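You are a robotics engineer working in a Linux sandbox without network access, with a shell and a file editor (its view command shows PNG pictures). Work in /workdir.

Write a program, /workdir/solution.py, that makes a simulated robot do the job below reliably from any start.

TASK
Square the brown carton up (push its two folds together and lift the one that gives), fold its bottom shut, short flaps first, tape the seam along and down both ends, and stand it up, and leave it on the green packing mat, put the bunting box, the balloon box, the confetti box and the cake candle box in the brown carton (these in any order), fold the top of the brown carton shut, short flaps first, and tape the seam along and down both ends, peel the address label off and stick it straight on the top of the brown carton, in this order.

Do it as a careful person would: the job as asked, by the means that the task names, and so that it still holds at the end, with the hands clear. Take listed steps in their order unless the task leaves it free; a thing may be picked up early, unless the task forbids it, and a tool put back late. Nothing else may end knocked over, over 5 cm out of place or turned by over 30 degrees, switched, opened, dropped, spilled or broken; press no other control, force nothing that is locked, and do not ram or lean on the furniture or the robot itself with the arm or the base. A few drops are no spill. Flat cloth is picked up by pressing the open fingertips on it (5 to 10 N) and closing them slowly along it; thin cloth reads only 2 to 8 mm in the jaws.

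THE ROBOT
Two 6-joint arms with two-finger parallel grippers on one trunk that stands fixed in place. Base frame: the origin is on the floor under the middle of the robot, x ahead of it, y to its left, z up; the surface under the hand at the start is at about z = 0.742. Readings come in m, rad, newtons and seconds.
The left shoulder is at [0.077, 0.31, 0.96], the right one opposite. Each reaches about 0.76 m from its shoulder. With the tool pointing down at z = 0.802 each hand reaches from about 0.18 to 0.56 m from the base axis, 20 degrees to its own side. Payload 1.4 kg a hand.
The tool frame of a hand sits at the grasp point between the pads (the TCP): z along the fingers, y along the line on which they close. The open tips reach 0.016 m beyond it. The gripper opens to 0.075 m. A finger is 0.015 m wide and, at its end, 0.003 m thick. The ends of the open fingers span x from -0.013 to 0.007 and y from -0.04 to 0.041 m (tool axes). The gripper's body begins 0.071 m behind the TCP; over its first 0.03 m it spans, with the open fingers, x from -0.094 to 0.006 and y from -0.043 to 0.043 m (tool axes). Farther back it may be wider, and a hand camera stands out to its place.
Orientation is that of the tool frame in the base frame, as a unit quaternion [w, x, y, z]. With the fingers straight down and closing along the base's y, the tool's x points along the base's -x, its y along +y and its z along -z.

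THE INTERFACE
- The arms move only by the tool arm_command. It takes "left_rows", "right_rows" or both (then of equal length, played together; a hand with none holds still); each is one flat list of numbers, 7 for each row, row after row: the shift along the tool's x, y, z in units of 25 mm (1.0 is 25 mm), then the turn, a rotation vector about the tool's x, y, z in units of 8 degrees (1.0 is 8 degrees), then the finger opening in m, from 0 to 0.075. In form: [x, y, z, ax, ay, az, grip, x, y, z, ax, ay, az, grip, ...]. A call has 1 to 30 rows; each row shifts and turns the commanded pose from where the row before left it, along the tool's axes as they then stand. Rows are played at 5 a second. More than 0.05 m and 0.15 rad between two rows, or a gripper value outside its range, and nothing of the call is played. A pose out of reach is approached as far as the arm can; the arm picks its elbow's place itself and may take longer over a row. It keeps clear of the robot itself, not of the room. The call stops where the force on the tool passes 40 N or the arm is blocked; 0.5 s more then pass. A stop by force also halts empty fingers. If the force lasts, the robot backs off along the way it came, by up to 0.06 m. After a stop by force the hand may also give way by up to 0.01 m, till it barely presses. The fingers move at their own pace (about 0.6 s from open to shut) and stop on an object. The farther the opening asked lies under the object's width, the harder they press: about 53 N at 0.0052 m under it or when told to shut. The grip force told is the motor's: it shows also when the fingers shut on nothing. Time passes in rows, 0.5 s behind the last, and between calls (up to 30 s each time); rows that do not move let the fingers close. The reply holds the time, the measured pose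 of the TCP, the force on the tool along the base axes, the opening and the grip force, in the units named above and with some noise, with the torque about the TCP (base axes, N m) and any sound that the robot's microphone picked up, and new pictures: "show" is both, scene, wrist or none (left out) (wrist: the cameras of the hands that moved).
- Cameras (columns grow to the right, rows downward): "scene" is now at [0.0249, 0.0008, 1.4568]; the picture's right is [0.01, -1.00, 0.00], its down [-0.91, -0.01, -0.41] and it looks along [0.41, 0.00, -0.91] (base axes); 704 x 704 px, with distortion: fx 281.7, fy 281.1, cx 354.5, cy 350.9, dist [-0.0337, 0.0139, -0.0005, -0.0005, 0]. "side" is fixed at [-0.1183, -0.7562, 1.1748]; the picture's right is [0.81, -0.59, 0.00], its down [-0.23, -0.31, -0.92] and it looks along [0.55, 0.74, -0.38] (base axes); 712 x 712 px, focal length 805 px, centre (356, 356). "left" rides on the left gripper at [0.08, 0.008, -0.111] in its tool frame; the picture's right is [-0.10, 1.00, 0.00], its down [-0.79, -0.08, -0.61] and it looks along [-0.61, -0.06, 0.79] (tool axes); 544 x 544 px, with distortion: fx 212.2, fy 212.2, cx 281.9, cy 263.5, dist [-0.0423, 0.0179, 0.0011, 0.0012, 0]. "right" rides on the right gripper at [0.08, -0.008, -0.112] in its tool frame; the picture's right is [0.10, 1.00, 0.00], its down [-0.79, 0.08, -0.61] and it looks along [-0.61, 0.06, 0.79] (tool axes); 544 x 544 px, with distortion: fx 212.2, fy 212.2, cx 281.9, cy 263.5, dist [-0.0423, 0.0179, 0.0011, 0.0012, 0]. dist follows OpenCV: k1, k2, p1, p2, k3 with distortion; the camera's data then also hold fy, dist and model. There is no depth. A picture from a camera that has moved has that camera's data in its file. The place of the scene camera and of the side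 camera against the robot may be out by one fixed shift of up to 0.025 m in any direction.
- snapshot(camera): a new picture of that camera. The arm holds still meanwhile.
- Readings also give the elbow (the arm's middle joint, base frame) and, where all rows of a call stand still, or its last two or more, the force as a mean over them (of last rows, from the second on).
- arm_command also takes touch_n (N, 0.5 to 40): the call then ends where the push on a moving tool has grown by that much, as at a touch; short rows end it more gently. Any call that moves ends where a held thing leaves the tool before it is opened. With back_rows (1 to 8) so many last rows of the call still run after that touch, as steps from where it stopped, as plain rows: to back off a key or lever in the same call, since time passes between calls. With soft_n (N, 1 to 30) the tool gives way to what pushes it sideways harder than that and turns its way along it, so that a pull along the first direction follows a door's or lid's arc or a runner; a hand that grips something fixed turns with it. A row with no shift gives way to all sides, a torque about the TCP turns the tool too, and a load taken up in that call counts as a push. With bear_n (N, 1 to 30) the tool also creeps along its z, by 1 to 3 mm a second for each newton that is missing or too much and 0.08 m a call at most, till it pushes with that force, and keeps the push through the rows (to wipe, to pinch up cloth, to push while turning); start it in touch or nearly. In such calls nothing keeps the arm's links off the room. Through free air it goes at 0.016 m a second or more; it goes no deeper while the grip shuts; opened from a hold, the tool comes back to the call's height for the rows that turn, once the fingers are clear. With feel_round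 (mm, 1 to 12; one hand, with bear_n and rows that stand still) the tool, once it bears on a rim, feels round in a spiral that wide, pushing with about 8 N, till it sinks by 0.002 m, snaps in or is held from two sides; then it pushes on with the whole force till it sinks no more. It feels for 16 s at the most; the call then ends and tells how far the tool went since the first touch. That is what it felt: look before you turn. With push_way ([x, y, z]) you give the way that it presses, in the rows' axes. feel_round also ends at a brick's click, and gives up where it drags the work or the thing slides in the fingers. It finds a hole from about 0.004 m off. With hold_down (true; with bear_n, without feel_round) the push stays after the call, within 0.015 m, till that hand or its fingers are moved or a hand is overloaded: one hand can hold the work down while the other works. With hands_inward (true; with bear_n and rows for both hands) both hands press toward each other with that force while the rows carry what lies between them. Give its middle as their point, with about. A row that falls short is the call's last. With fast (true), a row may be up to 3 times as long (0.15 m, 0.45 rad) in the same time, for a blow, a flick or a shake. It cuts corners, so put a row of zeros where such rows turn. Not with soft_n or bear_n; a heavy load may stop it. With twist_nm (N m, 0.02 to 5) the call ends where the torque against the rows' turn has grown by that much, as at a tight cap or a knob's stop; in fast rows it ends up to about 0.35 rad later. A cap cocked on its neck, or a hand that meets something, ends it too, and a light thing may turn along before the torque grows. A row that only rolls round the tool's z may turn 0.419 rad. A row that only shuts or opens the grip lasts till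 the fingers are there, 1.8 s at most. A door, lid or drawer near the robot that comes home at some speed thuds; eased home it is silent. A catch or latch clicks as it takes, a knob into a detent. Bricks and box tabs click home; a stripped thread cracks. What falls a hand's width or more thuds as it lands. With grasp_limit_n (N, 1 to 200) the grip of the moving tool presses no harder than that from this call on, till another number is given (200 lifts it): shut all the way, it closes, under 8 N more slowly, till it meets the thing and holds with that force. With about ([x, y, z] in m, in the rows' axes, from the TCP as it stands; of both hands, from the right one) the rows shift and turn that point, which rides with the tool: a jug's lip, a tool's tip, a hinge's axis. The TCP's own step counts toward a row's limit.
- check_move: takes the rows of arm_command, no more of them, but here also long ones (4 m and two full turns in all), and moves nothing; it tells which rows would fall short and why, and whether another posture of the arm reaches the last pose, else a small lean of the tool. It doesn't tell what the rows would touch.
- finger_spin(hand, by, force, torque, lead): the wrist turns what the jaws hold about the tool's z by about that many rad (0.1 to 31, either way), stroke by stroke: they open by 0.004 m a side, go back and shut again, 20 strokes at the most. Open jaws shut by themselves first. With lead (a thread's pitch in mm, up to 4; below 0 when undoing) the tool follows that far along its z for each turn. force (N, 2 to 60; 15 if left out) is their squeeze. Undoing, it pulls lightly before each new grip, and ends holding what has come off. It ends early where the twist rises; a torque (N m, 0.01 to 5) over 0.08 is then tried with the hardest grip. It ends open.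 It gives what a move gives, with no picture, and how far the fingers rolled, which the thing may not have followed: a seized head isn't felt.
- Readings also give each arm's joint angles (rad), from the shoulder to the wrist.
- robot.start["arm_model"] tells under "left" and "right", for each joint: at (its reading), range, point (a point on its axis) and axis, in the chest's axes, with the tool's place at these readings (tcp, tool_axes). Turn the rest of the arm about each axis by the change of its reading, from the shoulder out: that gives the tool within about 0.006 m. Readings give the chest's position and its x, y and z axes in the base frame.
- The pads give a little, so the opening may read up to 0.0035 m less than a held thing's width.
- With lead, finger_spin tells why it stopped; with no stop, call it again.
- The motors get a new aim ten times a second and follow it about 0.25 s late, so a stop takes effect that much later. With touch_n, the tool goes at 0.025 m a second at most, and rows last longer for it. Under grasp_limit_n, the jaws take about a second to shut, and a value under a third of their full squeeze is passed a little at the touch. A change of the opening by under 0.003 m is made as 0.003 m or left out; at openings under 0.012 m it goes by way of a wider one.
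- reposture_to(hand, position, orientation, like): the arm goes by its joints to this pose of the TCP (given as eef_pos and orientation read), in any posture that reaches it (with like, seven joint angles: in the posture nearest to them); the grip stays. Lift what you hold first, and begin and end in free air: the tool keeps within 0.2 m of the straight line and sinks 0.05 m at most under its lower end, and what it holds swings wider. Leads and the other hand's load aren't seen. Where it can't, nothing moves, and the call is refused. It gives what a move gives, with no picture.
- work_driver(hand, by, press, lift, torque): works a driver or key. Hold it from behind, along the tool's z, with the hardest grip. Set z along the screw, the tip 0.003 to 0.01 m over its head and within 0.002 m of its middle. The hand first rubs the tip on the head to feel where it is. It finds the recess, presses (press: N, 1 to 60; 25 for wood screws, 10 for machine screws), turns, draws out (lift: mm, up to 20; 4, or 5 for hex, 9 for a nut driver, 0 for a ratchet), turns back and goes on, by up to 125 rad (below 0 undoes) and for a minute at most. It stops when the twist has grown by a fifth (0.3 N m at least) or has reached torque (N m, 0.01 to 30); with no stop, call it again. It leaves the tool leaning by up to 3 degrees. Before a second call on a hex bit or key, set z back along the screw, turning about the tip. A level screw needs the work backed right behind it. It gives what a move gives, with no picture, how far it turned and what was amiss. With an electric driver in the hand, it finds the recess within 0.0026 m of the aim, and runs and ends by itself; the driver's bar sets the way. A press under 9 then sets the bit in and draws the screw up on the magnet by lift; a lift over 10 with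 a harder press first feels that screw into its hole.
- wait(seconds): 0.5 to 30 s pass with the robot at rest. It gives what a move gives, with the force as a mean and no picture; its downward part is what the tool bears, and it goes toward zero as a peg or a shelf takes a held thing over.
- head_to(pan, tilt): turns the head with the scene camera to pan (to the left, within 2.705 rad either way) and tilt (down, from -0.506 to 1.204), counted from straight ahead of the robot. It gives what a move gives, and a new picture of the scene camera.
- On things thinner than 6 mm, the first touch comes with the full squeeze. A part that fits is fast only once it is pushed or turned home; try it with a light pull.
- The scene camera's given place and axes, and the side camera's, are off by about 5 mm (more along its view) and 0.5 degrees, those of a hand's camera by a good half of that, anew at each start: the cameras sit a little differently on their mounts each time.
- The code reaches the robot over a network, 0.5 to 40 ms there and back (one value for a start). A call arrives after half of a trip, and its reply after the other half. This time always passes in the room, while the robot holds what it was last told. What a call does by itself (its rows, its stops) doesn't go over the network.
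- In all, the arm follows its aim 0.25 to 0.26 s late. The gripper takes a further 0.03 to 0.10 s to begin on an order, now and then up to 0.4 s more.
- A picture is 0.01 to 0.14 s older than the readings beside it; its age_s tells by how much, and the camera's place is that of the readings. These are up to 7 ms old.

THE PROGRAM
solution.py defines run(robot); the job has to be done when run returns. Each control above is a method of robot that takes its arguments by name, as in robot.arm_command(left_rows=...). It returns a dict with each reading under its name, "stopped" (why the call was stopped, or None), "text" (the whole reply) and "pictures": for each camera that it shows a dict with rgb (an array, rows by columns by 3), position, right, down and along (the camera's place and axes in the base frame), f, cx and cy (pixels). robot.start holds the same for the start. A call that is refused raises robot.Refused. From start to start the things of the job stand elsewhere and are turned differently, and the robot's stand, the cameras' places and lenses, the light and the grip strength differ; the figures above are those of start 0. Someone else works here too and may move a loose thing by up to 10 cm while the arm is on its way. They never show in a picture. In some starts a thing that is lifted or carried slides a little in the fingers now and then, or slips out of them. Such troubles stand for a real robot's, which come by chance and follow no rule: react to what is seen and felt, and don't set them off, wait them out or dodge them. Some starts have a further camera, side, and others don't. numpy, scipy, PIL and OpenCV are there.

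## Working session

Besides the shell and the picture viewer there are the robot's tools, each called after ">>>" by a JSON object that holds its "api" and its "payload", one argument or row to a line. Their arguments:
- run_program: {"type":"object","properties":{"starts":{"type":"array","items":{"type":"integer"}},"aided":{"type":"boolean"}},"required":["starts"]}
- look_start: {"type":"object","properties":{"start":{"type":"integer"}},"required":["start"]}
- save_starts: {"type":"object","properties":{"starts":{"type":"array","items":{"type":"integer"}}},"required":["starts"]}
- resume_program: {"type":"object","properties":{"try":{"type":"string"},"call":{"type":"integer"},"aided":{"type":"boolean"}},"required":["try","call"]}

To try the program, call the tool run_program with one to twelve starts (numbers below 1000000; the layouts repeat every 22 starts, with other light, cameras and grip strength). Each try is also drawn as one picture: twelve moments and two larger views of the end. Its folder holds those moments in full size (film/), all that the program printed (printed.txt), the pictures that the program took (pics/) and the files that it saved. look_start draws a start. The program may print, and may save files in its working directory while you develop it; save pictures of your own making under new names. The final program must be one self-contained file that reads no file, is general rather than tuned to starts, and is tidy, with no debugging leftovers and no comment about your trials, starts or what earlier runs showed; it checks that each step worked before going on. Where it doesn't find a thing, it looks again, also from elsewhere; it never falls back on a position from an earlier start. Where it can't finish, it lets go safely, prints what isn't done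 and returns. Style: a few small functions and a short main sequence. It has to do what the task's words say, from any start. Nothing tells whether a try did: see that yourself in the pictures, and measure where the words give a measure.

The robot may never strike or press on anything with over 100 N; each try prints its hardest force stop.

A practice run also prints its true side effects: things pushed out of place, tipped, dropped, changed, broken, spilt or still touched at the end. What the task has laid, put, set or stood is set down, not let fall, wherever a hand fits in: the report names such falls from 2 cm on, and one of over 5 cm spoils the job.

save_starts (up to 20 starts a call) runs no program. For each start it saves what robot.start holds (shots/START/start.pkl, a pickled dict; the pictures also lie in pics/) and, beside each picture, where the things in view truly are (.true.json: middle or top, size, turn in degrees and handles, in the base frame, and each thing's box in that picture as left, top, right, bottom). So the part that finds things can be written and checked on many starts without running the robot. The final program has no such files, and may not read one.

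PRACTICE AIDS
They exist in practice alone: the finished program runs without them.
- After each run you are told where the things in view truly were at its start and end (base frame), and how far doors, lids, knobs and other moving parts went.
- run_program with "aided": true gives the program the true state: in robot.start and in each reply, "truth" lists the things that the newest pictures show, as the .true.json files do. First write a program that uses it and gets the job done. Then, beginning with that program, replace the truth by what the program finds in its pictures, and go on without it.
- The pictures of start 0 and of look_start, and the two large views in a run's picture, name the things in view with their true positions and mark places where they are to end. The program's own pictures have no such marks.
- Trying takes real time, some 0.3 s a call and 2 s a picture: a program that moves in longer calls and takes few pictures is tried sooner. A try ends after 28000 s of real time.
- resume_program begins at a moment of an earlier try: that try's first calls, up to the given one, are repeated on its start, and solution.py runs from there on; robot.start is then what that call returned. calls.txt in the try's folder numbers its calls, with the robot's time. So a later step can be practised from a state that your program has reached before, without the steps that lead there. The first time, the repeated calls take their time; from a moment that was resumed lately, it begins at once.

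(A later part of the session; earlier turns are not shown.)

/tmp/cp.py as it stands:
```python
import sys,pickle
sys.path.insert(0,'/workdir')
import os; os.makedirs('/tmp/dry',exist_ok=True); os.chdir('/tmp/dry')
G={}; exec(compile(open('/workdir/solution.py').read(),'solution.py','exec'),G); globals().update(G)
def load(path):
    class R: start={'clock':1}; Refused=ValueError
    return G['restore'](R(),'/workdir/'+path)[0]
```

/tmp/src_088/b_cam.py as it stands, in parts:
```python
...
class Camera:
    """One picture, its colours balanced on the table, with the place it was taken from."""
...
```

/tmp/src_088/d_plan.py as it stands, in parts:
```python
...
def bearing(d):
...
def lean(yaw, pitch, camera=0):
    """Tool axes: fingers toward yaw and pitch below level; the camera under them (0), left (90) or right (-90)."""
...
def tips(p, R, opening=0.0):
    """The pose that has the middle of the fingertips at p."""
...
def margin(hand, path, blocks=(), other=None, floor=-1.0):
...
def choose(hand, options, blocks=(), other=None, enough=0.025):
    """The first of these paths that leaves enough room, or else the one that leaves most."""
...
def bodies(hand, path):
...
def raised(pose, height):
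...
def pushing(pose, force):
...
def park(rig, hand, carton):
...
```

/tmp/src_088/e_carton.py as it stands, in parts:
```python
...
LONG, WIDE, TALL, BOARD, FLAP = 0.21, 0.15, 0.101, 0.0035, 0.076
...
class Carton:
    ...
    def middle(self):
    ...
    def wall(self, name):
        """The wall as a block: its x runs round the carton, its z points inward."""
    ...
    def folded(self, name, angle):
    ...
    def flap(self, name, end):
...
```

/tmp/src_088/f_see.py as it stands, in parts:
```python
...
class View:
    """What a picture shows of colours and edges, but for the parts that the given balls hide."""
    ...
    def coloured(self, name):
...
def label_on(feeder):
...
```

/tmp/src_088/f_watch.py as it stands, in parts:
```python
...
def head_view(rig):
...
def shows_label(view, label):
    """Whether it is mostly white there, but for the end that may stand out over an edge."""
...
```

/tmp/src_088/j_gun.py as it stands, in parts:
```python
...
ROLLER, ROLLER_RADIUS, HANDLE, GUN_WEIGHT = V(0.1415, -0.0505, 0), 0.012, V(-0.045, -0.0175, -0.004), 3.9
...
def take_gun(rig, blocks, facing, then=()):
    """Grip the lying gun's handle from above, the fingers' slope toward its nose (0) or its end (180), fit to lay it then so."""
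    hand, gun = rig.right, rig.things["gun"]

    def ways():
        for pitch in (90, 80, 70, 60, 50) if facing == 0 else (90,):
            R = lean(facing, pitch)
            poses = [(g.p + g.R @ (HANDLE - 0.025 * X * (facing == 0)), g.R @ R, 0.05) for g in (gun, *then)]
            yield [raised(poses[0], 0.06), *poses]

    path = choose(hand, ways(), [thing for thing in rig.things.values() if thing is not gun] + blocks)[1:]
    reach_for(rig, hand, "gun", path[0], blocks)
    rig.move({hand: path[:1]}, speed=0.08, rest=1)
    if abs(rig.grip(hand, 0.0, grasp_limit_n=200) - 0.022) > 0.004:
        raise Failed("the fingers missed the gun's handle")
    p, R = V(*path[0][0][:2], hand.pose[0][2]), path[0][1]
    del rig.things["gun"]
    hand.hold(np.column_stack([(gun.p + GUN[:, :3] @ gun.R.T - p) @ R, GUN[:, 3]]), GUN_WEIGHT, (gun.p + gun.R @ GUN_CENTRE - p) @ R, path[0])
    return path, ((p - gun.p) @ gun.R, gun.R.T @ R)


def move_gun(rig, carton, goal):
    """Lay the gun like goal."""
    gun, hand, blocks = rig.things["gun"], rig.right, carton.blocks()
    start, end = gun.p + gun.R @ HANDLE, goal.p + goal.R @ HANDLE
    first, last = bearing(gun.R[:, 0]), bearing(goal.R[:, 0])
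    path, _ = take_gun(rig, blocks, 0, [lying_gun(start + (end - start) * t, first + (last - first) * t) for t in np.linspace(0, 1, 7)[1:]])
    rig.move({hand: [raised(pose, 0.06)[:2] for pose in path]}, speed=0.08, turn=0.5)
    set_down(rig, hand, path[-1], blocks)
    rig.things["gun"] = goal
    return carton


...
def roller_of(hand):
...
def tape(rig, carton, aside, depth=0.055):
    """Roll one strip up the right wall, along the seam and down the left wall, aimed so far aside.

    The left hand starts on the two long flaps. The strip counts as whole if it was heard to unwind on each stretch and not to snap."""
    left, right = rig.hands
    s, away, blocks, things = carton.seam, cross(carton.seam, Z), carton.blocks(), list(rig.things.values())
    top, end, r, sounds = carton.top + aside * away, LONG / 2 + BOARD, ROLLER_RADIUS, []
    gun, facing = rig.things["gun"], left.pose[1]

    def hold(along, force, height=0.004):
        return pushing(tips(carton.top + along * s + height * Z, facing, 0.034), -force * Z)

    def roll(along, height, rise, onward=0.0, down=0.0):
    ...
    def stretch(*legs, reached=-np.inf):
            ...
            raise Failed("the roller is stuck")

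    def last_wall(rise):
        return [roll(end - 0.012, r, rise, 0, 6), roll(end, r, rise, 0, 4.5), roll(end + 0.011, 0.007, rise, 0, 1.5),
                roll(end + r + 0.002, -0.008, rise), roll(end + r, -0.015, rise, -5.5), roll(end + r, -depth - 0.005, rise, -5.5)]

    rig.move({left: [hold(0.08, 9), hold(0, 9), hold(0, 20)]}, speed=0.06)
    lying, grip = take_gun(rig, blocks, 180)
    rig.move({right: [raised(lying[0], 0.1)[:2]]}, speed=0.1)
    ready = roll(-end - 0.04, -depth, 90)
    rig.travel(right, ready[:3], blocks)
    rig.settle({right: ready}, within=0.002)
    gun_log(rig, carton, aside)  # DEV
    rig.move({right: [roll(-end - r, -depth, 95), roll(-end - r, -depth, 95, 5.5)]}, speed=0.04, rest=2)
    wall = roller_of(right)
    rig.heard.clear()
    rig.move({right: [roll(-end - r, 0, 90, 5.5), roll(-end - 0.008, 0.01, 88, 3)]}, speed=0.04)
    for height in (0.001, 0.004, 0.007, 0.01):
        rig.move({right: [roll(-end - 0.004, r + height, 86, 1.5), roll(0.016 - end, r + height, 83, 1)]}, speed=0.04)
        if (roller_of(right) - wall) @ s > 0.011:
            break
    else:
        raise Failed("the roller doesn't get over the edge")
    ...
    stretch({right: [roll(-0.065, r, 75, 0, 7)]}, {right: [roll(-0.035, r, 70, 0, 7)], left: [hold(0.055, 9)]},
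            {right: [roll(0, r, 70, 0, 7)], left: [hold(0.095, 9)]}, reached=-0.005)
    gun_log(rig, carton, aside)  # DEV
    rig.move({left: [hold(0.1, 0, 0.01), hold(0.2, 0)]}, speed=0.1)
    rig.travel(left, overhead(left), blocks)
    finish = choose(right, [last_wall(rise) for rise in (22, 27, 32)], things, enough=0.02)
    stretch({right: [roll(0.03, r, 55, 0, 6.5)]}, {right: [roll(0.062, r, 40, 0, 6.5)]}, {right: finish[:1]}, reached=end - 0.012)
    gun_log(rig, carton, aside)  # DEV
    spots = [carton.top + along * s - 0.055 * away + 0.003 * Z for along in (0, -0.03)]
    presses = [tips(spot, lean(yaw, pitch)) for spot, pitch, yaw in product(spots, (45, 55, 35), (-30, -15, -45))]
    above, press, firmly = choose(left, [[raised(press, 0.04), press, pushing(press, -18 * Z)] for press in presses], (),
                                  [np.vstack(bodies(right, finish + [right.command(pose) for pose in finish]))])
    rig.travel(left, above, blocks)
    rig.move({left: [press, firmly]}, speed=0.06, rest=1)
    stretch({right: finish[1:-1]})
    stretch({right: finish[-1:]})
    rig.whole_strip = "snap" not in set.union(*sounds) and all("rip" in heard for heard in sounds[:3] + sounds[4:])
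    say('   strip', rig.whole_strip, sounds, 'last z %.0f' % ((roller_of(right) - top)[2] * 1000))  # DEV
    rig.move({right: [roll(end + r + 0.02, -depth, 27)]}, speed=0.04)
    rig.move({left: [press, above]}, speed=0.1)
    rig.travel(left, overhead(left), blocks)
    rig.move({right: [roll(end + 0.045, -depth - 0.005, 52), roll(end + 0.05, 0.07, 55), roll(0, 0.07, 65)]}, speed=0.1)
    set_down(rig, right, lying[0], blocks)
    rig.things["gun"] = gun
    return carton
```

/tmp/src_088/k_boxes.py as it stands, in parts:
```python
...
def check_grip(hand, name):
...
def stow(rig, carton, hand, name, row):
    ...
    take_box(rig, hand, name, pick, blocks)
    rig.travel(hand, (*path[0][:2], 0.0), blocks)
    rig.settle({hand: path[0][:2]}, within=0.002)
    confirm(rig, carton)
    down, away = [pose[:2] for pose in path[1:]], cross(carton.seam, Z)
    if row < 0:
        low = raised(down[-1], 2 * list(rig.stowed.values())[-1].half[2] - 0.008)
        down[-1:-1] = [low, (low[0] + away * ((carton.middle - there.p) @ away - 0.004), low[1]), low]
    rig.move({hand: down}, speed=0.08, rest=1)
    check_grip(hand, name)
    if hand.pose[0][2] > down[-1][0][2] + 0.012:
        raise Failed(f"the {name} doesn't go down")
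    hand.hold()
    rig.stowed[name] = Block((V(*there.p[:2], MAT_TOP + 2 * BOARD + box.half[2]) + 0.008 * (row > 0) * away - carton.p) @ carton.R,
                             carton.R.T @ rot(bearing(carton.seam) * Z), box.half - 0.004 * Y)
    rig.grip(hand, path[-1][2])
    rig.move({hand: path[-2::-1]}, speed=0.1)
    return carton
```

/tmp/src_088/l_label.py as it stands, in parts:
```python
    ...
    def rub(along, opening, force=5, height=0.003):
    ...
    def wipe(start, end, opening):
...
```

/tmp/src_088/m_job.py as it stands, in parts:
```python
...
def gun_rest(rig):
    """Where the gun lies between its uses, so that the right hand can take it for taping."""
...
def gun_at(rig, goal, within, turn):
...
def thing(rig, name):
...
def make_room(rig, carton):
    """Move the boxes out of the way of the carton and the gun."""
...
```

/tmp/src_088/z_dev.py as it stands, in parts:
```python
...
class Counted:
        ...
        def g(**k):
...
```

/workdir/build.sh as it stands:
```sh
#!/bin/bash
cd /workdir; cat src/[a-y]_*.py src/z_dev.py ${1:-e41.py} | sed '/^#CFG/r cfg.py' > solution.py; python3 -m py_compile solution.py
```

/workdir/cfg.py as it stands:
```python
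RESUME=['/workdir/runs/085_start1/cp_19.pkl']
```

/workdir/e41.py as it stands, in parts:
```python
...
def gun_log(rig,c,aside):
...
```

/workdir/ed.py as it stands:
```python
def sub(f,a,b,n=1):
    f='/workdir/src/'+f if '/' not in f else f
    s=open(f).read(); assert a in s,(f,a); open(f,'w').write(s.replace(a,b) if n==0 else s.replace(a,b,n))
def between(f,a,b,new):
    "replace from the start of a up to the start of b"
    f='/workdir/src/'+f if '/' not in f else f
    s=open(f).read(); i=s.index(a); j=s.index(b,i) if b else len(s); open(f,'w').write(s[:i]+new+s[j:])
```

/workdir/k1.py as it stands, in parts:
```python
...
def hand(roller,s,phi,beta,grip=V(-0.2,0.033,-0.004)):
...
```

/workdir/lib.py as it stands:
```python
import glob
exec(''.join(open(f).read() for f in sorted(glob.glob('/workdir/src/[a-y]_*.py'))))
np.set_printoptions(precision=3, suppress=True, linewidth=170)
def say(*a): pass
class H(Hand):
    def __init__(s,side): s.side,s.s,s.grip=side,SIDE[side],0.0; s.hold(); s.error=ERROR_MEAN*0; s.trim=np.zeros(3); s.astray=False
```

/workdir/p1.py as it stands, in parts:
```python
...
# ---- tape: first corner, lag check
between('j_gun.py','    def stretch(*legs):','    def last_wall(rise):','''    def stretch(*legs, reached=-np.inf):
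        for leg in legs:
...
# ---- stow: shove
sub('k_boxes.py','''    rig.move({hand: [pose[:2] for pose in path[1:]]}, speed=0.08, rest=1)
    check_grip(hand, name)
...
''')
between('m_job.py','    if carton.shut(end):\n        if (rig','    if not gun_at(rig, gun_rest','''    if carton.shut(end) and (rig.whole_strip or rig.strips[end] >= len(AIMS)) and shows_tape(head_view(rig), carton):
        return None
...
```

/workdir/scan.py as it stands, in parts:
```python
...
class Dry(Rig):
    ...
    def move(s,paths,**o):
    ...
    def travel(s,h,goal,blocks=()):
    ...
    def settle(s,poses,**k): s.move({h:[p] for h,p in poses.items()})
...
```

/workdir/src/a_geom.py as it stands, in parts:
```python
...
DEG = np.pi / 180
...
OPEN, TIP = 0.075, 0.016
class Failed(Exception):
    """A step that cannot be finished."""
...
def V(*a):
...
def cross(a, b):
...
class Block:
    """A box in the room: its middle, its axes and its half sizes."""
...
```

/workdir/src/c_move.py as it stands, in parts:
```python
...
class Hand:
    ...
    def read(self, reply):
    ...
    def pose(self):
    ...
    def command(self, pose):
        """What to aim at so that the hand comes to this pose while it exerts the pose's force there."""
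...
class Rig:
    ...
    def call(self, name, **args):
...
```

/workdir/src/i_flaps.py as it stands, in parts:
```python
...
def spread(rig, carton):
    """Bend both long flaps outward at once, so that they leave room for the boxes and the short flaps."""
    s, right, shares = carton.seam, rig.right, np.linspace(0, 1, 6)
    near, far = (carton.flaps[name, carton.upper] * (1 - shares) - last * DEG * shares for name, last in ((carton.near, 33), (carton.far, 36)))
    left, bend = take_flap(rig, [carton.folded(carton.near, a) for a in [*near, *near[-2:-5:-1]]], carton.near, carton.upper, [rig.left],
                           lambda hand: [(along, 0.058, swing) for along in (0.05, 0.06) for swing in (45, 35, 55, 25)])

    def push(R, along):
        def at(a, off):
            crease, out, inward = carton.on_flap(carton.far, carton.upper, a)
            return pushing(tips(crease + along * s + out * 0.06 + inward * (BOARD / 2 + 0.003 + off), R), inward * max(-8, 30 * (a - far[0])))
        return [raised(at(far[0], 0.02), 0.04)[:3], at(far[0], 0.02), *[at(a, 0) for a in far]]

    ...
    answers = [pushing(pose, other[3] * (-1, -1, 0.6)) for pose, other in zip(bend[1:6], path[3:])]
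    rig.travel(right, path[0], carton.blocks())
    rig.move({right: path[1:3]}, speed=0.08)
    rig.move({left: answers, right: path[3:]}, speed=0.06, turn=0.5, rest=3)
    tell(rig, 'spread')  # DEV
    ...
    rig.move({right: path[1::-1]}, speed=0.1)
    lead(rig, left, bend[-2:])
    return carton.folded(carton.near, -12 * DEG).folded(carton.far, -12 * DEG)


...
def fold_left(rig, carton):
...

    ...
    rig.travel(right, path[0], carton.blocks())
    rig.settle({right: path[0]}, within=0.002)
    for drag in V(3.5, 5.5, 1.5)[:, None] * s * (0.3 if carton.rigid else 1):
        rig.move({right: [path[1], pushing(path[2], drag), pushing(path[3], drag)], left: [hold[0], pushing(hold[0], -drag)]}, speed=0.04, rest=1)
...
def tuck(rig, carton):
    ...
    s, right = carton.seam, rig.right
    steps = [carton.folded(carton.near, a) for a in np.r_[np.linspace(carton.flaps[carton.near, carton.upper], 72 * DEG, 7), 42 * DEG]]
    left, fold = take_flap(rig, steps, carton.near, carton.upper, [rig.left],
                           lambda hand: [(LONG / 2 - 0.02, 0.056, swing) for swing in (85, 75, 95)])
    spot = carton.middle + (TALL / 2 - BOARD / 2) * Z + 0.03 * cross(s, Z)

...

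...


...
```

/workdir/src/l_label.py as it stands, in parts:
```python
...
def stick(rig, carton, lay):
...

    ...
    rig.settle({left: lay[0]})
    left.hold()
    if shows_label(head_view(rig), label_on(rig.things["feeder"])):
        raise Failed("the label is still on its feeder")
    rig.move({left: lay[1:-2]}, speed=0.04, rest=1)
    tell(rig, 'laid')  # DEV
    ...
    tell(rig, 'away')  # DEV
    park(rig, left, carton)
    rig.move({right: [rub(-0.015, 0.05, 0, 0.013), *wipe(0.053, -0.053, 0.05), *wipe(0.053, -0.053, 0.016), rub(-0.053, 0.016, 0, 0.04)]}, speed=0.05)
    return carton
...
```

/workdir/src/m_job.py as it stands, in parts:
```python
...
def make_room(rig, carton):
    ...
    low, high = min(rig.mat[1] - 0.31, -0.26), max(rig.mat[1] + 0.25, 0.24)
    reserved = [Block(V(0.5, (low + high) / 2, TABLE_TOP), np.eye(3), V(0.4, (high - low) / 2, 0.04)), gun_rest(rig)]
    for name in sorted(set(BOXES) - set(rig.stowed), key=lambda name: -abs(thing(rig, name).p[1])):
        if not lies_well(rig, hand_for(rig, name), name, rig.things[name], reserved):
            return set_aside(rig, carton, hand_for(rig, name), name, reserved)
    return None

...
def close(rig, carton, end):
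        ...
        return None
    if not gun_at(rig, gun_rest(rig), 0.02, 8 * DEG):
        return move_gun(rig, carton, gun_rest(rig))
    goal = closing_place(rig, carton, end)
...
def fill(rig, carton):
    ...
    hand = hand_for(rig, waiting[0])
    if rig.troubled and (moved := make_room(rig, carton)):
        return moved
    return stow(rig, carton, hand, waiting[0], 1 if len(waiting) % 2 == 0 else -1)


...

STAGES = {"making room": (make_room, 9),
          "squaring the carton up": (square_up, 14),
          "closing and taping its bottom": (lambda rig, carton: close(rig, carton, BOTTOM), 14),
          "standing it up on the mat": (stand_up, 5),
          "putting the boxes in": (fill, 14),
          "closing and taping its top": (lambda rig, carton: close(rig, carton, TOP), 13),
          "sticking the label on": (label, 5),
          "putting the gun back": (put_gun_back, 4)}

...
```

```bash
cd /workdir; cat scan.py; grep -h "choose right.*ball31\|tucked" runs/088_start*/log.txt | cut -c1-210 | head -30
```

```text
"dev: kinematic feasibility of the steps"
import lib
from lib import *
NOTES=[]
def _say(*a):
    if a[0].strip() in('choose',): NOTES.append((float(a[2]),a[1][0]+':'+str(a[-1]).split(',')[0]))
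    if a[0].strip() in('stow',): NOTES.append((float(a[2]),str(a[3]).split(',')[0]+'|'+a[5].split(',')[0]))
lib.say=_say; lib.tell=lambda *a,**k:None; lib.gun_log=lib.tell; lib.NAMES=()
src=open('/workdir/src/z_dev.py').read(); exec(src[src.index('def why('):src.index('_move=Rig')],lib.__dict__)
class Dry(Rig):
    routes=False
    def __init__(s,mat):
        s.left,s.right=s.hands=[H('left'),H('right')]; s.mat=V(*mat); s.things={}; s.heard=set(); s.strips={BOTTOM:3,TOP:3}; s.whole_strip=True
        for h in s.hands: h.aim=h.reading=parked(h); h.opening=0.003; h.force=np.zeros(3)
    def play(s,tracks,**o):
        for h,t in tracks.items(): h.aim=h.reading=t[-1][0]; h.grip=h.opening=t[-1][1]
    def move(s,paths,**o):
        Rig.move(s,paths,**o)
        for h,p in paths.items(): h.force=-p[-1][3][:3] if len(p[-1])>3 else 0*Z; h.reading=p[-1][:2]
    def travel(s,h,goal,blocks=()):
        if s.routes: return Rig.travel(s,h,goal,blocks)
        if h.room(goal[:2])<0: raise Failed('travel goal')
        h.aim=h.reading=goal[:2]; h.grip=goal[2]
    def grip(s,h,o,**k): h.grip=o; return {35:0.003,200:0.022}.get(k.get('grasp_limit_n'),o)
    def settle(s,poses,**k): s.move({h:[p] for h,p in poses.items()})
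_ch=lib.choose_hand
def choose_hand(rig,ways,blocks,hands,enough=0.025):
    n=len(NOTES)
    try: return _ch(rig,ways,blocks,hands,enough)
    finally: del NOTES[n:]
lib.choose_hand=choose_hand
def trial(f):
    NOTES.clear()
    try: f()
    except Failed as e: return '   X %-14s'%(min(NOTES)[1].split()[0] if NOTES and min(NOTES)[0]<-0.01 else str(e)[2:16])
    m=min(NOTES+[(0.01,'')]); return '%4d %-14s'%(m[0]*1000,(m[1].split() or [''])[0][:14] if m[0]<0.006 else '')
def stand(x,y,psi,end):
    c=Carton(V(0,0,0),LYING,90*DEG)
    if end==TOP:
        for w in WALLS: c.flaps[w,BOTTOM]=90*DEG
    else: c.flaps['back',BOTTOM]=-31*DEG
    return c.placed(V(x,y,0.8685 if end==BOTTOM else 0.794),standing(psi*DEG,end))
def table(title,f,xs,ys):
    from multiprocessing import Pool
    global _f; _f=f
    with Pool(os.cpu_count()) as p: r=p.map(_one,[(x,y) for x in xs for y in ys])
    print('##',title,' y=',ys)
    for n,x in enumerate(xs): print('%.3f'%x,*r[n*len(ys):(n+1)*len(ys)])
import os
def _one(a): return trial(lambda:_f(*a))
[214] tucked L [0.434 0.021 0.938] [-1. -0.  1.] R [ 0.496 -0.056  0.919] [1. 1. 2.] C [0.412, -0.073, 0.869] y-74.0 t90 bB=-30 bT=1 fB=69 lB=103 lwall=88 rB=103 rwall=88
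   choose right 0.003 [ 0.512  0.137 -0.848] [-0.819 -0.22  -0.53 ] blk3/ball31@1 0.003, blk1/ball32@1 0.004, blk11/ball8@1 0.005
[460] tucked L [0.426 0.017 0.879] [-6. -4. 11.] R [ 0.496 -0.056  0.841] [ 6.  5. -8.] C [0.545, -0.042, 0.797] y-79.0 t87 bB=90 bT=59 fB=90 fT=-16 lB=90 lT=110 lwall=87 rT=112 rwall=87
[196] tucked L [0.438 0.02  0.939] [-1.  0.  2.] R [ 0.498 -0.057  0.919] [-1. -0.  2.] C [0.425, -0.077, 0.868] y-75.0 t90 bB=-34 bT=8 fB=69 lB=102 lT=1 lwall=88 rB=102
   choose right 0.004 [ 0.511  0.139 -0.848] [-0.818 -0.222 -0.53 ] blk3/ball31@1 0.004, blk11/ball9@1 0.004, blk1/ball31@1 0.005
[439] tucked L [0.417 0.025 0.876] [-7. -1. 13.] R [ 0.487 -0.054  0.84 ] [ 6.  4. -9.] C [0.549, -0.035, 0.796] y-80.0 t88 bT=58 fB=90 fT=-18 lT=95 lwall=87 rT=114
   choose right 0.004 [ 0.508  0.151 -0.848] [-0.813 -0.241 -0.53 ] blk0/ball31@1 0.004, blk10/ball9@1 0.004, blk2/ball31@1 0.005
[238] tucked L [0.411 0.028 0.95 ] [-4. -4.  9.] R [ 0.486 -0.048  0.912] [ 5.  4. -6.] C [0.378, -0.075, 0.88] y-77.0 t93 bB=-32 bT=-4 fB=60 lB=112 lwall=92 rB=115 rwall=92
[240] tucked L [0.428 0.014 0.939] [-2.  0.  2.] R [ 0.489 -0.063  0.922] [ 0. -0.  2.] C [0.403, -0.086, 0.868] y-76.0 t90 bB=-30 bT=1 fB=69 lB=100 lwall=88 rB=99
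   choose right 0.002 [ 0.514  0.128 -0.848] [-0.823 -0.205 -0.53 ] blk3/ball31@1 0.002, blk1/ball32@1 0.002, blk11/ball8@1 0.005
[487] tucked L [0.414 0.071 0.875] [-4. -2. 11.] R [ 0.481 -0.01   0.838] [ 5.  3. -9.] C [0.534, 0.005, 0.796] y-80.0 t89 bB=90 bT=59 fB=90 fT=-18 lT=99 lwall=87 rT=114
[205] tucked L [0.424 0.021 0.938] [-2.  1.  3.] R [ 0.488 -0.053  0.921] [0. 0. 3.] C [0.394, -0.072, 0.868] y-75.0 t90 bB=-32 bT=8 fB=69 lB=100 lwall=88 rB=100 rwall=88
   choose right 0.003 [ 0.512  0.137 -0.848] [-0.819 -0.22  -0.53 ] blk3/ball31@1 0.003, blk11/ball8@1 0.004, blk1/ball31@1 0.006
[441] tucked L [0.412 0.023 0.876] [-5. -4. 12.] R [ 0.483 -0.049  0.84 ] [ 6.  6. -9.] C [0.522, -0.037, 0.797] y-79.0 t86 bB=90 bT=61 fB=90 fT=-17 lB=90 lT=111 lwall=87 rT=112 rwall=87
   choose right 0.003 [ 0.512  0.137 -0.848] [-0.819 -0.219 -0.53 ] blk2/ball31@1 0.003, blk10/ball8@1 0.004, blk0/ball32@1 0.005
[342] tucked L [0.422 0.008 0.941] [ 0. -4.  2.] R [ 0.484 -0.061  0.919] [0. 2. 4.] C [0.393, -0.092, 0.87] y-76.0 t90 bB=-32 bT=9 fB=67 lB=102 lwall=87 rB=92 rwall=87
[248] tucked L [0.422 0.022 0.936] [-1.  0.  3.] R [ 0.488 -0.055  0.917] [2. 1. 2.] C [0.399, -0.073, 0.868] y-75.0 t90 bB=-30 bT=2 fB=70 lB=105 lwall=88 rB=105 rwall=88
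   choose right 0.002 [ 0.516  0.119 -0.848] [-0.827 -0.19  -0.53 ] blk3/ball31@1 0.002, blk1/ball32@1 0.003, blk11/ball8@1 0.005
[489] tucked L [0.415 0.069 0.873] [-6. -5. 12.] R [ 0.488 -0.006  0.839] [ 5.  5. -9.] C [0.535, 0.008, 0.796] y-81.0 t88 bB=90 bT=60 fB=90 fT=-18 lT=109 lwall=87 rB=90 rT=112 rwall=87
[281] tucked L [0.421 0.02  0.939] [-0. -1.  3.] R [ 0.484 -0.057  0.922] [-0.  0.  3.] C [0.391, -0.077, 0.868] y-76.0 t90 bB=-29 fB=69 lB=100 lwall=87 rB=100
[230] tucked L [0.422 0.022 0.938] [-2.  0.  2.] R [ 0.487 -0.053  0.922] [-0. -0.  2.] C [0.395, -0.076, 0.87] y-75.0 t91 bB=-33 bT=9 fB=69 lB=100 lT=1 lwall=89 rB=100 rwall=89
   choose right 0.003 [ 0.513  0.131 -0.848] [-0.822 -0.21  -0.53 ] blk3/ball31@1 0.003, blk11/ball9@1 0.004, blk1/ball31@1 0.005
[603] tucked L [0.432 0.021 0.865] [-4. -3.  2.] R [ 0.499 -0.051  0.839] [1. 0. 2.] C [0.545, -0.043, 0.796] y-80.0 t89 bT=70 fB=90 fT=-17 lT=109 lwall=88 rT=110
```

```bash
cd /workdir; ./build.sh; cat > /tmp/t.py <<'E'
exec(open('/tmp/cp.py').read())
import glob,re
for st in (9,10,11,12,13,14,16):
    L=open(f'/workdir/runs/088_start{st}/log.txt').read().split('\n')
    for i,l in enumerate(L):
        if l.startswith('> tuck'):
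            rig=load(f'runs/088_start{st}/cp_{L[i-1].split()[2]}.pkl'); c=rig.carton; s=c.seam; right=rig.right
            steps=[c.folded(c.near,a) for a in np.linspace(c.flaps[c.near,c.upper],70*DEG,7)]
            blocks=[k.flap(w,c.upper) for k in steps for w in('front','back')]
            out=[]
            for off in (0.02,0.03,0.04,0.05):
                spot=c.middle+(TALL/2-BOARD/2)*Z+off*cross(s,Z); row=[]
                for pitch in (80,72,68,65,61,58,52):
                    R=lean(bearing(s)/DEG-90,pitch)
                    row.append('%3.0f'%max(-99,1000*margin(right,[tips(spot+0.05*Z,R,OPEN),pushing(tips(spot-0.003*Z,R,OPEN),-3*Z)],blocks)))
                out.append(' '.join(row))
            _print(st,c.upper,c.middle[:2],' | '.join(out))
E
python3 /tmp/t.py
```

```text
9 -1 [ 0.468 -0.057] -99 -99   5   3  -1  -4  -9 | -99 -99 -99  12   8   5  -2 | -99 -99 -99   2   7   5  -3 | -99 -99 -99 -99  -3   1  -6
9 1 [ 0.481 -0.051] -99   7   5   3  -1  -4  -9 | -99   4  -2  -4   0   5  -6 | -99 -99  -5 -11 -10  -4  -3 | -99 -99  -5 -11 -20 -14  -7
10 -1 [ 0.479 -0.058] -99 -99   5   3  -1  -4  -9 | -99 -99 -99  12   8   5  -2 | -99 -99 -99 -99   7   5  -3 | -99 -99 -99 -99  -3   1  -6
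10 1 [ 0.476 -0.054] -99   7   3   3  -1  -4  -9 | -99   4  -3  -5  -2   3  -6 | -99   4  -5 -11 -12  -7  -5 | -99 -99  -5 -10 -20 -16  -7
11 -1 [ 0.482 -0.059] -99 -99   5   3  -1  -4  -9 | -99 -99 -99   9   8   5  -1 | -99 -99 -99 -99   4   5  -7 | -99 -99 -99 -99  -6  -2  -3
11 1 [ 0.468 -0.047] -99   7   5   3  -1  -4  -9 | -99   4  -2  -3   1   6  -6 | -99   4  -5 -11  -9  -4  -2 | -99 -99  -4 -12 -19 -14  -7
12 -1 [ 0.466 -0.048] -99 -99   5   3  -1  -4  -9 | -99 -99  -1  -2   2   6  -6 | -99 -99 -99 -10  -8  -3  -1 | -99 -99 -99 -99 -18 -13  -7
13 -1 [ 0.473 -0.066] -99 -99   5   3  -1  -4  -9 | -99 -99   7   9   8   5  -1 | -99 -99 -99  -1   4   5  -6 | -99 -99 -99 -99  -6  -2  -3
13 1 [ 0.464 -0.002] -99   7   2   2  -1  -4  -9 | -99 -99  -3  -6  -4   1  -4 | -99 -99  -4 -11 -14  -8  -6 | -99 -99 -99 -10 -18 -18  -8
14 -1 [ 0.47  -0.057] -99 -99   5   3  -1  -4  -9 | -99 -99   7   9   8   5  -1 | -99 -99 -99  -0   4   5  -6 | -99 -99 -99 -99  -6  -2  -3
14 1 [ 0.462 -0.048] -99   7   4   3  -1  -4  -9 | -99   4  -2  -4  -0   5  -6 | -99   4  -5 -11 -10  -5  -3 | -99   3  -5 -11 -20 -15  -6
```

```bash
cd /workdir; python3 - <<'E'
from ed import *
between('i_flaps.py','    spot = carton.middle + (TALL / 2 - BOARD / 2)','    rig.travel(right, path[0], carton.blocks())\n    rig.settle({right: path[0]})\n    rig.move({right: path[1:]}, speed=0.05','''
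    def press(beyond, pitch):
        spot, R = carton.middle + (TALL - BOARD) / 2 * Z + beyond * cross(s, Z), lean(bearing(s) / DEG - 90, pitch)
        return [tips(spot + 0.05 * Z, R, OPEN), pushing(tips(spot - 0.003 * Z, R, OPEN), -3.5 * Z)]

    path = choose(right, [press(*way) for way in product((0.03, 0.025, 0.02), (76, 72, 68, 65, 61, 58))],
                  [step.flap(wall, carton.upper) for step in steps for wall in ("front", "back")], bodies(left, fold[-3:-2]), enough=0.009)
''')
sub('i_flaps.py','carton.upper], 72 * DEG, 7), 42 * DEG]]','carton.upper], 70 * DEG, 7), 42 * DEG]]')

# gun
sub('j_gun.py','''        for pitch in (90, 80, 70, 60, 50) if facing == 0 else (90,):
            R = lean(facing, pitch)
            poses = [(g.p + g.R @ (HANDLE - 0.025 * X * (facing == 0)), g.R @ R, 0.05) for g in (gun, *then)]
            yield [raised(poses[0], 0.06), *poses]
''','''        for opening, pitch in product((0.05, 0.036), (90, 80, 70, 60, 50) if facing == 0 else (90,)):
            R = lean(facing, pitch)
            poses = [(g.p + g.R @ (HANDLE - 0.025 * X * (facing == 0)), g.R @ R, opening) for g in (gun, *then)]
            yield [raised(poses[0], 0.06), *poses]
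''')
sub('j_gun.py','''if thing is not gun] + blocks)[1:]''','''if thing is not gun] + blocks, enough=0.015)[1:]''')
sub('j_gun.py','''def move_gun(''','''def red_in_hand(rig):
    return View(Camera(rig.call("snapshot", camera="right")["pictures"]["right"])).coloured("red")


def check_seat(rig, seat):
    """Make sure that the hand's camera still sees the gun's red parts where it saw them first."""
    now = red_in_hand(rig)
    say('   seat %.3f' % ((now & seat).sum() / max(1, (now | seat).sum())), seat.sum(), now.sum())  # DEV
    if (now & seat).sum() < 0.8 * (now | seat).sum():
        raise Failed("the gun has slid in the fingers")


def move_gun(''')
sub('j_gun.py','''    rig.move({right: [raised(lying[0], 0.1)[:2]]}, speed=0.1)
''','''    seat = red_in_hand(rig)
    rig.move({right: [raised(lying[0], 0.1)[:2]]}, speed=0.1)
''')
sub('j_gun.py','''    gun_log(rig, carton, aside)  # DEV
    rig.move({right: [roll(-end - r, -depth, 95)''','''    gun_log(rig, carton, aside)  # DEV
    check_seat(rig, seat)
    rig.move({right: [roll(-end - r, -depth, 95)''')
sub('j_gun.py','''roll(end + r, -0.015, rise, -5.5), roll(end + r, -depth - 0.005, rise, -5.5)]''','''*[roll(end + r, -down, rise, -5.5) for down in (0.015, 0.035, depth + 0.005)]]''')
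between('j_gun.py','    spots = [carton.top + along * s - 0.055','    rig.move({right: [roll(end + r + 0.02','''    release = hold_down(rig, carton, [along * s - 0.055 * away for along in (0, -0.03)], finish + [right.command(pose) for pose in finish])
    stretch({right: finish[1:-2]})
    stretch({right: finish[-2:-1]})
    rig.move({right: finish[-1:]}, speed=0.04)
    rig.whole_strip = ("snap" not in set.union(*sounds) and all("rip" in heard for heard in sounds[:3] + [sounds[4] | rig.heard])
                       and (top - roller_of(right))[2] > depth - 0.015)
    say('   strip', rig.whole_strip, sounds, rig.heard, 'last z %.0f' % ((roller_of(right) - top)[2] * 1000))  # DEV
''')
sub('j_gun.py','''    rig.move({left: [press, above]}, speed=0.1)
''','''    rig.move({left: release}, speed=0.1)
''')
sub('j_gun.py','''The strip counts as whole if it was heard to unwind on each stretch and not to snap."""''','''The strip counts as whole if it was heard to unwind on each stretch,
    didn't snap on the way, and the roller went down the last wall."""''')
s=open('src/g_handle.py').read()
s+='''

def hold_down(rig, carton, spots, poses):
    """Press the left fingertips on the shut carton, at one of these spots from its top's middle, clear of the right hand in these poses.

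    Returns the path by which to let go."""
    presses = [tips(carton.top + spot + 0.003 * Z, lean(yaw, pitch)) for spot, pitch, yaw in product(spots, (45, 55, 35), (-30, -15, -45))]
    above, press, firmly = choose(rig.left, [[raised(press, 0.04), press, pushing(press, -18 * Z)] for press in presses], (),
                                  [np.vstack(bodies(rig.right, poses))])
    rig.travel(rig.left, above, carton.blocks())
    rig.move({rig.left: [press, firmly]}, speed=0.06, rest=1)
    return [press, above]
'''
open('src/g_handle.py','w').write(s)

# label
sub('l_label.py','''    left.hold()
    if shows_label(head_view(rig), label_on(rig.things["feeder"])):
        raise Failed("the label is still on its feeder")
''','''    left.hold()
''')
between('l_label.py','    park(rig, left, carton)\n','    return carton\n','''    wipes = [rub(-0.015, 0.05, 0, 0.013), *wipe(0.053, -0.053, 0.05), *wipe(0.053, -0.053, 0.016), rub(-0.053, 0.016, 0, 0.04)]
    release = hold_down(rig, carton, [along * s + 0.04 * cross(s, Z) for along in (0.09, 0.08)], wipes)
    rig.move({right: wipes}, speed=0.05)
    rig.move({left: release}, speed=0.1)
''')

# boxes
between('k_boxes.py','    rig.move({hand: down}, speed=0.08, rest=1)\n','    hand.hold()\n    rig.stowed','''    rig.move({hand: down[:2]}, speed=0.08)
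    for nearer in (0, 0.006, 0.011):
        rig.move({hand: [(p - nearer * away, R) for p, R in down[2:]]}, speed=0.08, rest=1)
        check_grip(hand, name)
        if hand.pose[0][2] < down[-1][0][2] + 0.01:
            break
    else:
        raise Failed(f"the {name} doesn't go down")
''')

# job
sub('m_job.py','''TABLE_TOP), np.eye(3), V(0.4, (high - low) / 2, 0.04)), gun_rest(rig)]
''','''TABLE_TOP), np.eye(3), V(0.4, (high - low) / 2, 0.04)), gun_rest(rig)]
    if rig.troubled:
        gun = thing(rig, "gun")
        reserved.append(Block(gun.p + gun.R @ (HANDLE - 0.025 * X), gun.R, V(0.045, 0.032, 0.03)))
''')
sub('m_job.py','''    if not gun_at(rig, gun_rest(rig), 0.02, 8 * DEG):
''','''    if rig.troubled and (moved := make_room(rig, carton)):
        return moved
    if not gun_at(rig, gun_rest(rig), 0.02, 8 * DEG):
''')
sub('m_job.py','BOTTOM), 14)','BOTTOM), 26)'); sub('m_job.py','TOP), 13)','TOP), 24)'); sub('m_job.py','(stand_up, 5)','(stand_up, 8)'); sub('m_job.py','(fill, 14)','(fill, 20)')
sub('m_job.py','(label, 5)','(label, 8)'); sub('m_job.py','(put_gun_back, 4)','(put_gun_back, 6)'); sub('m_job.py','(square_up, 14)','(square_up, 18)'); sub('m_job.py','(make_room, 9)','(make_room, 12)')
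sub('/workdir/scan.py','lib.NAMES=()','lib.NAMES=(); lib.red_in_hand=lambda r:np.ones(1,bool)')
E
cat lib.py | head; ./build.sh; python3 k18.py 2>&1 | cut -c1-200
```

```text
import glob
exec(''.join(open(f).read() for f in sorted(glob.glob('/workdir/src/[a-y]_*.py'))))
np.set_printoptions(precision=3, suppress=True, linewidth=170)
def say(*a): pass
class H(Hand):
    def __init__(s,side): s.side,s.s,s.grip=side,SIDE[side],0.0; s.hold(); s.error=ERROR_MEAN*0; s.trim=np.zeros(3); s.astray=False
0 [ 0.435 -0.05 ] 3s 2; 5; 6; 2; 5; 5; 1; 1
1 [0.485 0.   ] 3s 3; 5; 6; 2; 5; 5; 1; 1
2 [0.485 0.   ] 3s 2; 5; 6; 2; 5; 5; 1; 1
3 [0.435 0.1  ] 4s 2; 5; 6; 2; 5; 5; 1; 1
4 [0.585 0.1  ] 4s 4; 5; 6; 2; 5; 5; 1; 1
5 [0.435 0.   ] 3s 2; 5; 6; 2; 5; 5; 1; 1
6 [ 0.485 -0.05 ] 3s 3; 5; 6; 2; 5; 5; 1; 1
7 [0.435 0.05 ] 3s 2; 5; 6; 2; 5; 5; 1; 1
8 [0.535 0.05 ] 4s 3; 5; 6; 2; 5; 5; 1; 1
9 [ 0.535 -0.05 ] 3s 2; 5; 6; 2; 5; 5; 1; 1
10 [ 0.535 -0.05 ] 4s 3; 5; 6; 2; 5; 5; 1; 1
11 [0.535 0.05 ] 3s 1; 5; 6; 2; 5; 5; 1; 1
12 [0.485 0.1  ] 4s 2; 5; 6; 2; 5; 5; 1; 1
13 [0.485 0.1  ] 3s 3; 5; 6; 2; 5; 5; 1; 1
14 [0.485 0.05 ] 4s 2; 5; 6; 2; 5; 5; 1; 1
15 [0.485 0.05 ] 4s 4; 5; 6; 2; 5; 5; 1; 1
16 [ 0.485 -0.1  ] 4s 3; 5; 6; 2; 5; 5; 1; 1
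17 [0.485 0.1  ] 4s 3; 5; 6; 2; 5; 5; 1; 1
18 [0.435 0.   ] 3s 1; 6; 6; 2; 5; 5; 1; 1
19 [ 0.435 -0.05 ] 4s 2; 5; 6; 2; 5; 5; 1; 1
20 [0.485 0.   ] 3s 1; 5; 6; 2; 5; 5; 1; 1
21 [0.485 0.05 ] 4s 1; 5; 6; 2; 5; 5; 1; 1
```

```bash
cd /workdir; grep -n "^== cp\|^> " runs/088_start16/log.txt | sed -n 20,34p | tr '\n' ' '; cat > cfg.py <<'E'
RESUME=['/workdir/runs/088_start16/cp_13.pkl']; STEPS=3
E
./build.sh
```

```text
48:> move_gun 53:== cp 11 call 155 54:> upend 59:== cp 12 call 166 60:> fold_right 65:== cp 13 call 188 66:> fold_left 72:== cp 14 call 198 73:> spread 78:== cp 15 call 216 79:> slide 83:== cp 16 call 226 84:> fold_left 90:== cp 17 call 238 91:> slide 
```

>>> {"api": "resume_program", "payload": {
  "try": "088_start16",
  "call": 188,
  "aided": true
}}

```text
start 16: the program ran to its end; ended at 483 s after 61 calls; force stops 0; side effects: none; picture: runs/089_start16/film.png
truly, at the start (base frame, m): brown carton middle [0.479, -0.101, 0.744], turned -97.0 degrees; green packing mat top [0.485, -0.1, 0.742], turned -90.0 degrees; bunting box middle [0.418, 0.316, 0.755], turned 7.0 degrees; brown carton inside top [0.435, -0.095, 0.82], turned -97.0 degrees; balloon box middle [0.412, -0.391, 0.758], turned -73.0 degrees; confetti box middle [0.437, -0.481, 0.757], turned 177.0 degrees; cake candle box middle [0.473, 0.133, 0.753], turned 28.0 degrees; address label middle [0.664, 0.203, 0.816], turned -88.0 degrees; brown carton back bottom flap middle [0.373, -0.239, 0.753], turned to 0.0 degrees (shut 90.0, open 0.0); brown carton right bottom flap middle [0.373, -0.269, 0.746], turned to -0.0 degrees (shut 90.0, open 0.0); brown carton back wall middle [0.461, -0.25, 0.753], turned to 178.0 degrees (shut 90.0, open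 0.0); brown carton front bottom flap middle [0.391, -0.09, 0.744], turned to 0.0 degrees (shut 90.0, open 0.0); brown carton left bottom flap middle [0.399, -0.06, 0.75], turned to 0.0 degrees (shut 90.0, open 0.0); brown carton left wall middle [0.483, -0.071, 0.75], turned to 2.0 degrees (shut 90.0, open 0.0); brown carton back top flap middle [0.549, -0.261, 0.753], turned to 0.0 degrees (shut 90.0, open 0.0); brown carton right top flap middle [0.541, -0.29, 0.746], turned to -0.0 degrees (shut 90.0, open 0.0)
truly, at the end (base frame, m): brown carton middle [0.383, -0.074, 0.868], turned -75.0 degrees; green packing mat top [0.485, -0.1, 0.742], turned -90.0 degrees; bunting box middle [0.418, 0.316, 0.755], turned 7.0 degrees; balloon box middle [0.374, -0.626, 0.758], turned -91.0 degrees; confetti box middle [0.374, -0.524, 0.757], turned -90.0 degrees; cake candle box middle [0.536, 0.275, 0.751], turned 90.0 degrees; address label middle [0.664, 0.203, 0.816], turned -88.0 degrees; red tape gun middle [0.481, -0.474, 0.769], turned -85.0 degrees
truly, parts that move: brown carton back bottom flap turns from 90 (shut) to 0 (open) degrees: 0 at the start, -69.3 to 0 on the way, -30.9 at the end; brown carton right bottom flap turns from 90 (shut) to 0 (open) degrees: -0 at the start, -0 to 125.9 on the way, 82.7 at the end; brown carton back wall turns from 90 (shut) to 0 (open) degrees: 178 at the start, 45 to 178 on the way, 92 at the end; brown carton front bottom flap turns from 90 (shut) to 0 (open) degrees: 0 at the start, -2.4 to 66.5 on the way, 35.2 at the end; brown carton left bottom flap turns from 90 (shut) to 0 (open) degrees: 0 at the start, 0 to 131.7 on the way, 88 at the end; brown carton left wall turns from 90 (shut) to 0 (open) degrees: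 2 at the start, 2 to 89.6 on the way, 88 at the end; brown carton back top flap turns from 90 (shut) to 0 (open) degrees: 0 at the start, 0 to 1.4 on the way, 0.7 at the end; brown carton right top flap turns from 90 (shut) to 0 (open) degrees: -0 at the start, -0 to 0.3 on the way, 0.3 at the end
```

```bash
cd /workdir; cut -c1-230 runs/089_start16/log.txt
```

```text
resume /workdir/runs/088_start16/cp_13.pkl
== cp 13 call 188
> fold_left
   confirm 0.003
   straddle 16 [-0.7 -5.4 26. ] [ 1.2  0.7 -4.1]
[198] dragged L [ 0.388 -0.023  0.976] [ 1.  1. -4.] R [ 0.474 -0.148  0.939] [-1. -5. 26.] C [0.397, -0.073, 0.868] y-72.0 t90 bB=-31 fB=-1 fT=-1 lwall=84 rB=81 rwall=84
   straddle 3 [ 0.2 -0.7  1.2] [-0.7  2.3 -2.9]
[201] dragged L [ 0.387 -0.026  0.978] [-1.  2. -3.] R [ 0.471 -0.139  0.926] [ 0. -1.  1.] C [0.397, -0.075, 0.87] y-71.0 t90 bB=-31 fB=-1 fT=-1 lwall=88 rB=101 rwall=88
[207] braced L [0.377 0.007 1.007] [-1. -1. -1.] R [ 0.472 -0.143  0.904] [0. 0. 2.] C [0.395, -0.074, 0.868] y-71.0 t90 bB=-31 fT=-1 lwall=88 rB=125 rwall=88
[216] C [0.393, -0.09, 0.868] y-67.0 t90
     guess d [5 8 0] yaw -4.4 skew -4.3 flaps [2, -13, -2, 7] | fit d [0 0 0] yaw 0.0 skew 0.0 flaps [0, 0, 0, 0] misfit 0.002
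== cp 14 call 216
> slide
   choose right -1.141 [-0.202  0.537 -0.819] [-0.331  0.75   0.573] J4@0 -1.141
   confirm 0.002
[226] C [0.385, -0.075, 0.868] y-74.0 t90
     guess d [ 0 -1  0] yaw -0.9 skew 0.8 flaps [0, 0, 0, -3] | fit d [0 1 0] yaw -0.0 skew 0.0 flaps [0, 0, 0, 0] misfit 0.003
== cp 15 call 226
> tuck
   confirm 0.002
[238] pressed L [0.366 0.009 0.976] [ 0. -1.  1.] R [ 0.484 -0.051  0.926] [1. 1. 2.] C [0.384, -0.075, 0.868] y-75.0 t90 bB=-31 bT=1 fB=-2 lB=100 lwall=87 rB=99 rwall=87
[241] tucked L [0.422 0.023 0.94 ] [-1. -0.  1.] R [ 0.484 -0.052  0.926] [1. 1. 2.] C [0.385, -0.077, 0.869] y-75.0 t90 bB=-31 bT=1 fB=66 lB=100 lwall=88 rB=99 rwall=88
[249] C [0.383, -0.074, 0.868] y-75.0 t90
     guess d [2 0 0] yaw 1.2 skew -1.4 flaps [8, -7, -1, -19] | fit d [0 1 0] yaw -0.0 skew 0.0 flaps [0, 0, 0, 0] misfit 0.003
== cp 16 call 249
enough
```

```bash
cd /workdir; python3 - <<'E'
from ed import *
sub('i_flaps.py','for drag in V(3.5, 5.5, 1.5)[:, None] * s * (0.3 if carton.rigid else 1):','for drag in (np.interp(carton.skew / DEG, (84, 88), (5.5, 3)) + V(0, 1.5, -1.5))[:, None] * s:')
E
echo "RESUME=[]" > cfg.py; ./build.sh; python3 k18.py 3 4; cat dg.sh; nproc
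```

```text
3 [0.435 0.1  ] 4s 2; 5; 6; 2; 5; 5; 1; 1
4 [0.585 0.1  ] 4s 4; 5; 6; 2; 5; 5; 1; 1
#!/bin/bash
# digest of logs
for d in "$@"; do echo "== $d"; grep -E '^>|!!|Failed|Error|gun:|strip|   label|stop:' $d/log.txt | cut -c1-170 | awk '/^>/{printf "%s ", $2; next} {print ""; print}' | grep -v '^$'; echo; done
2
```

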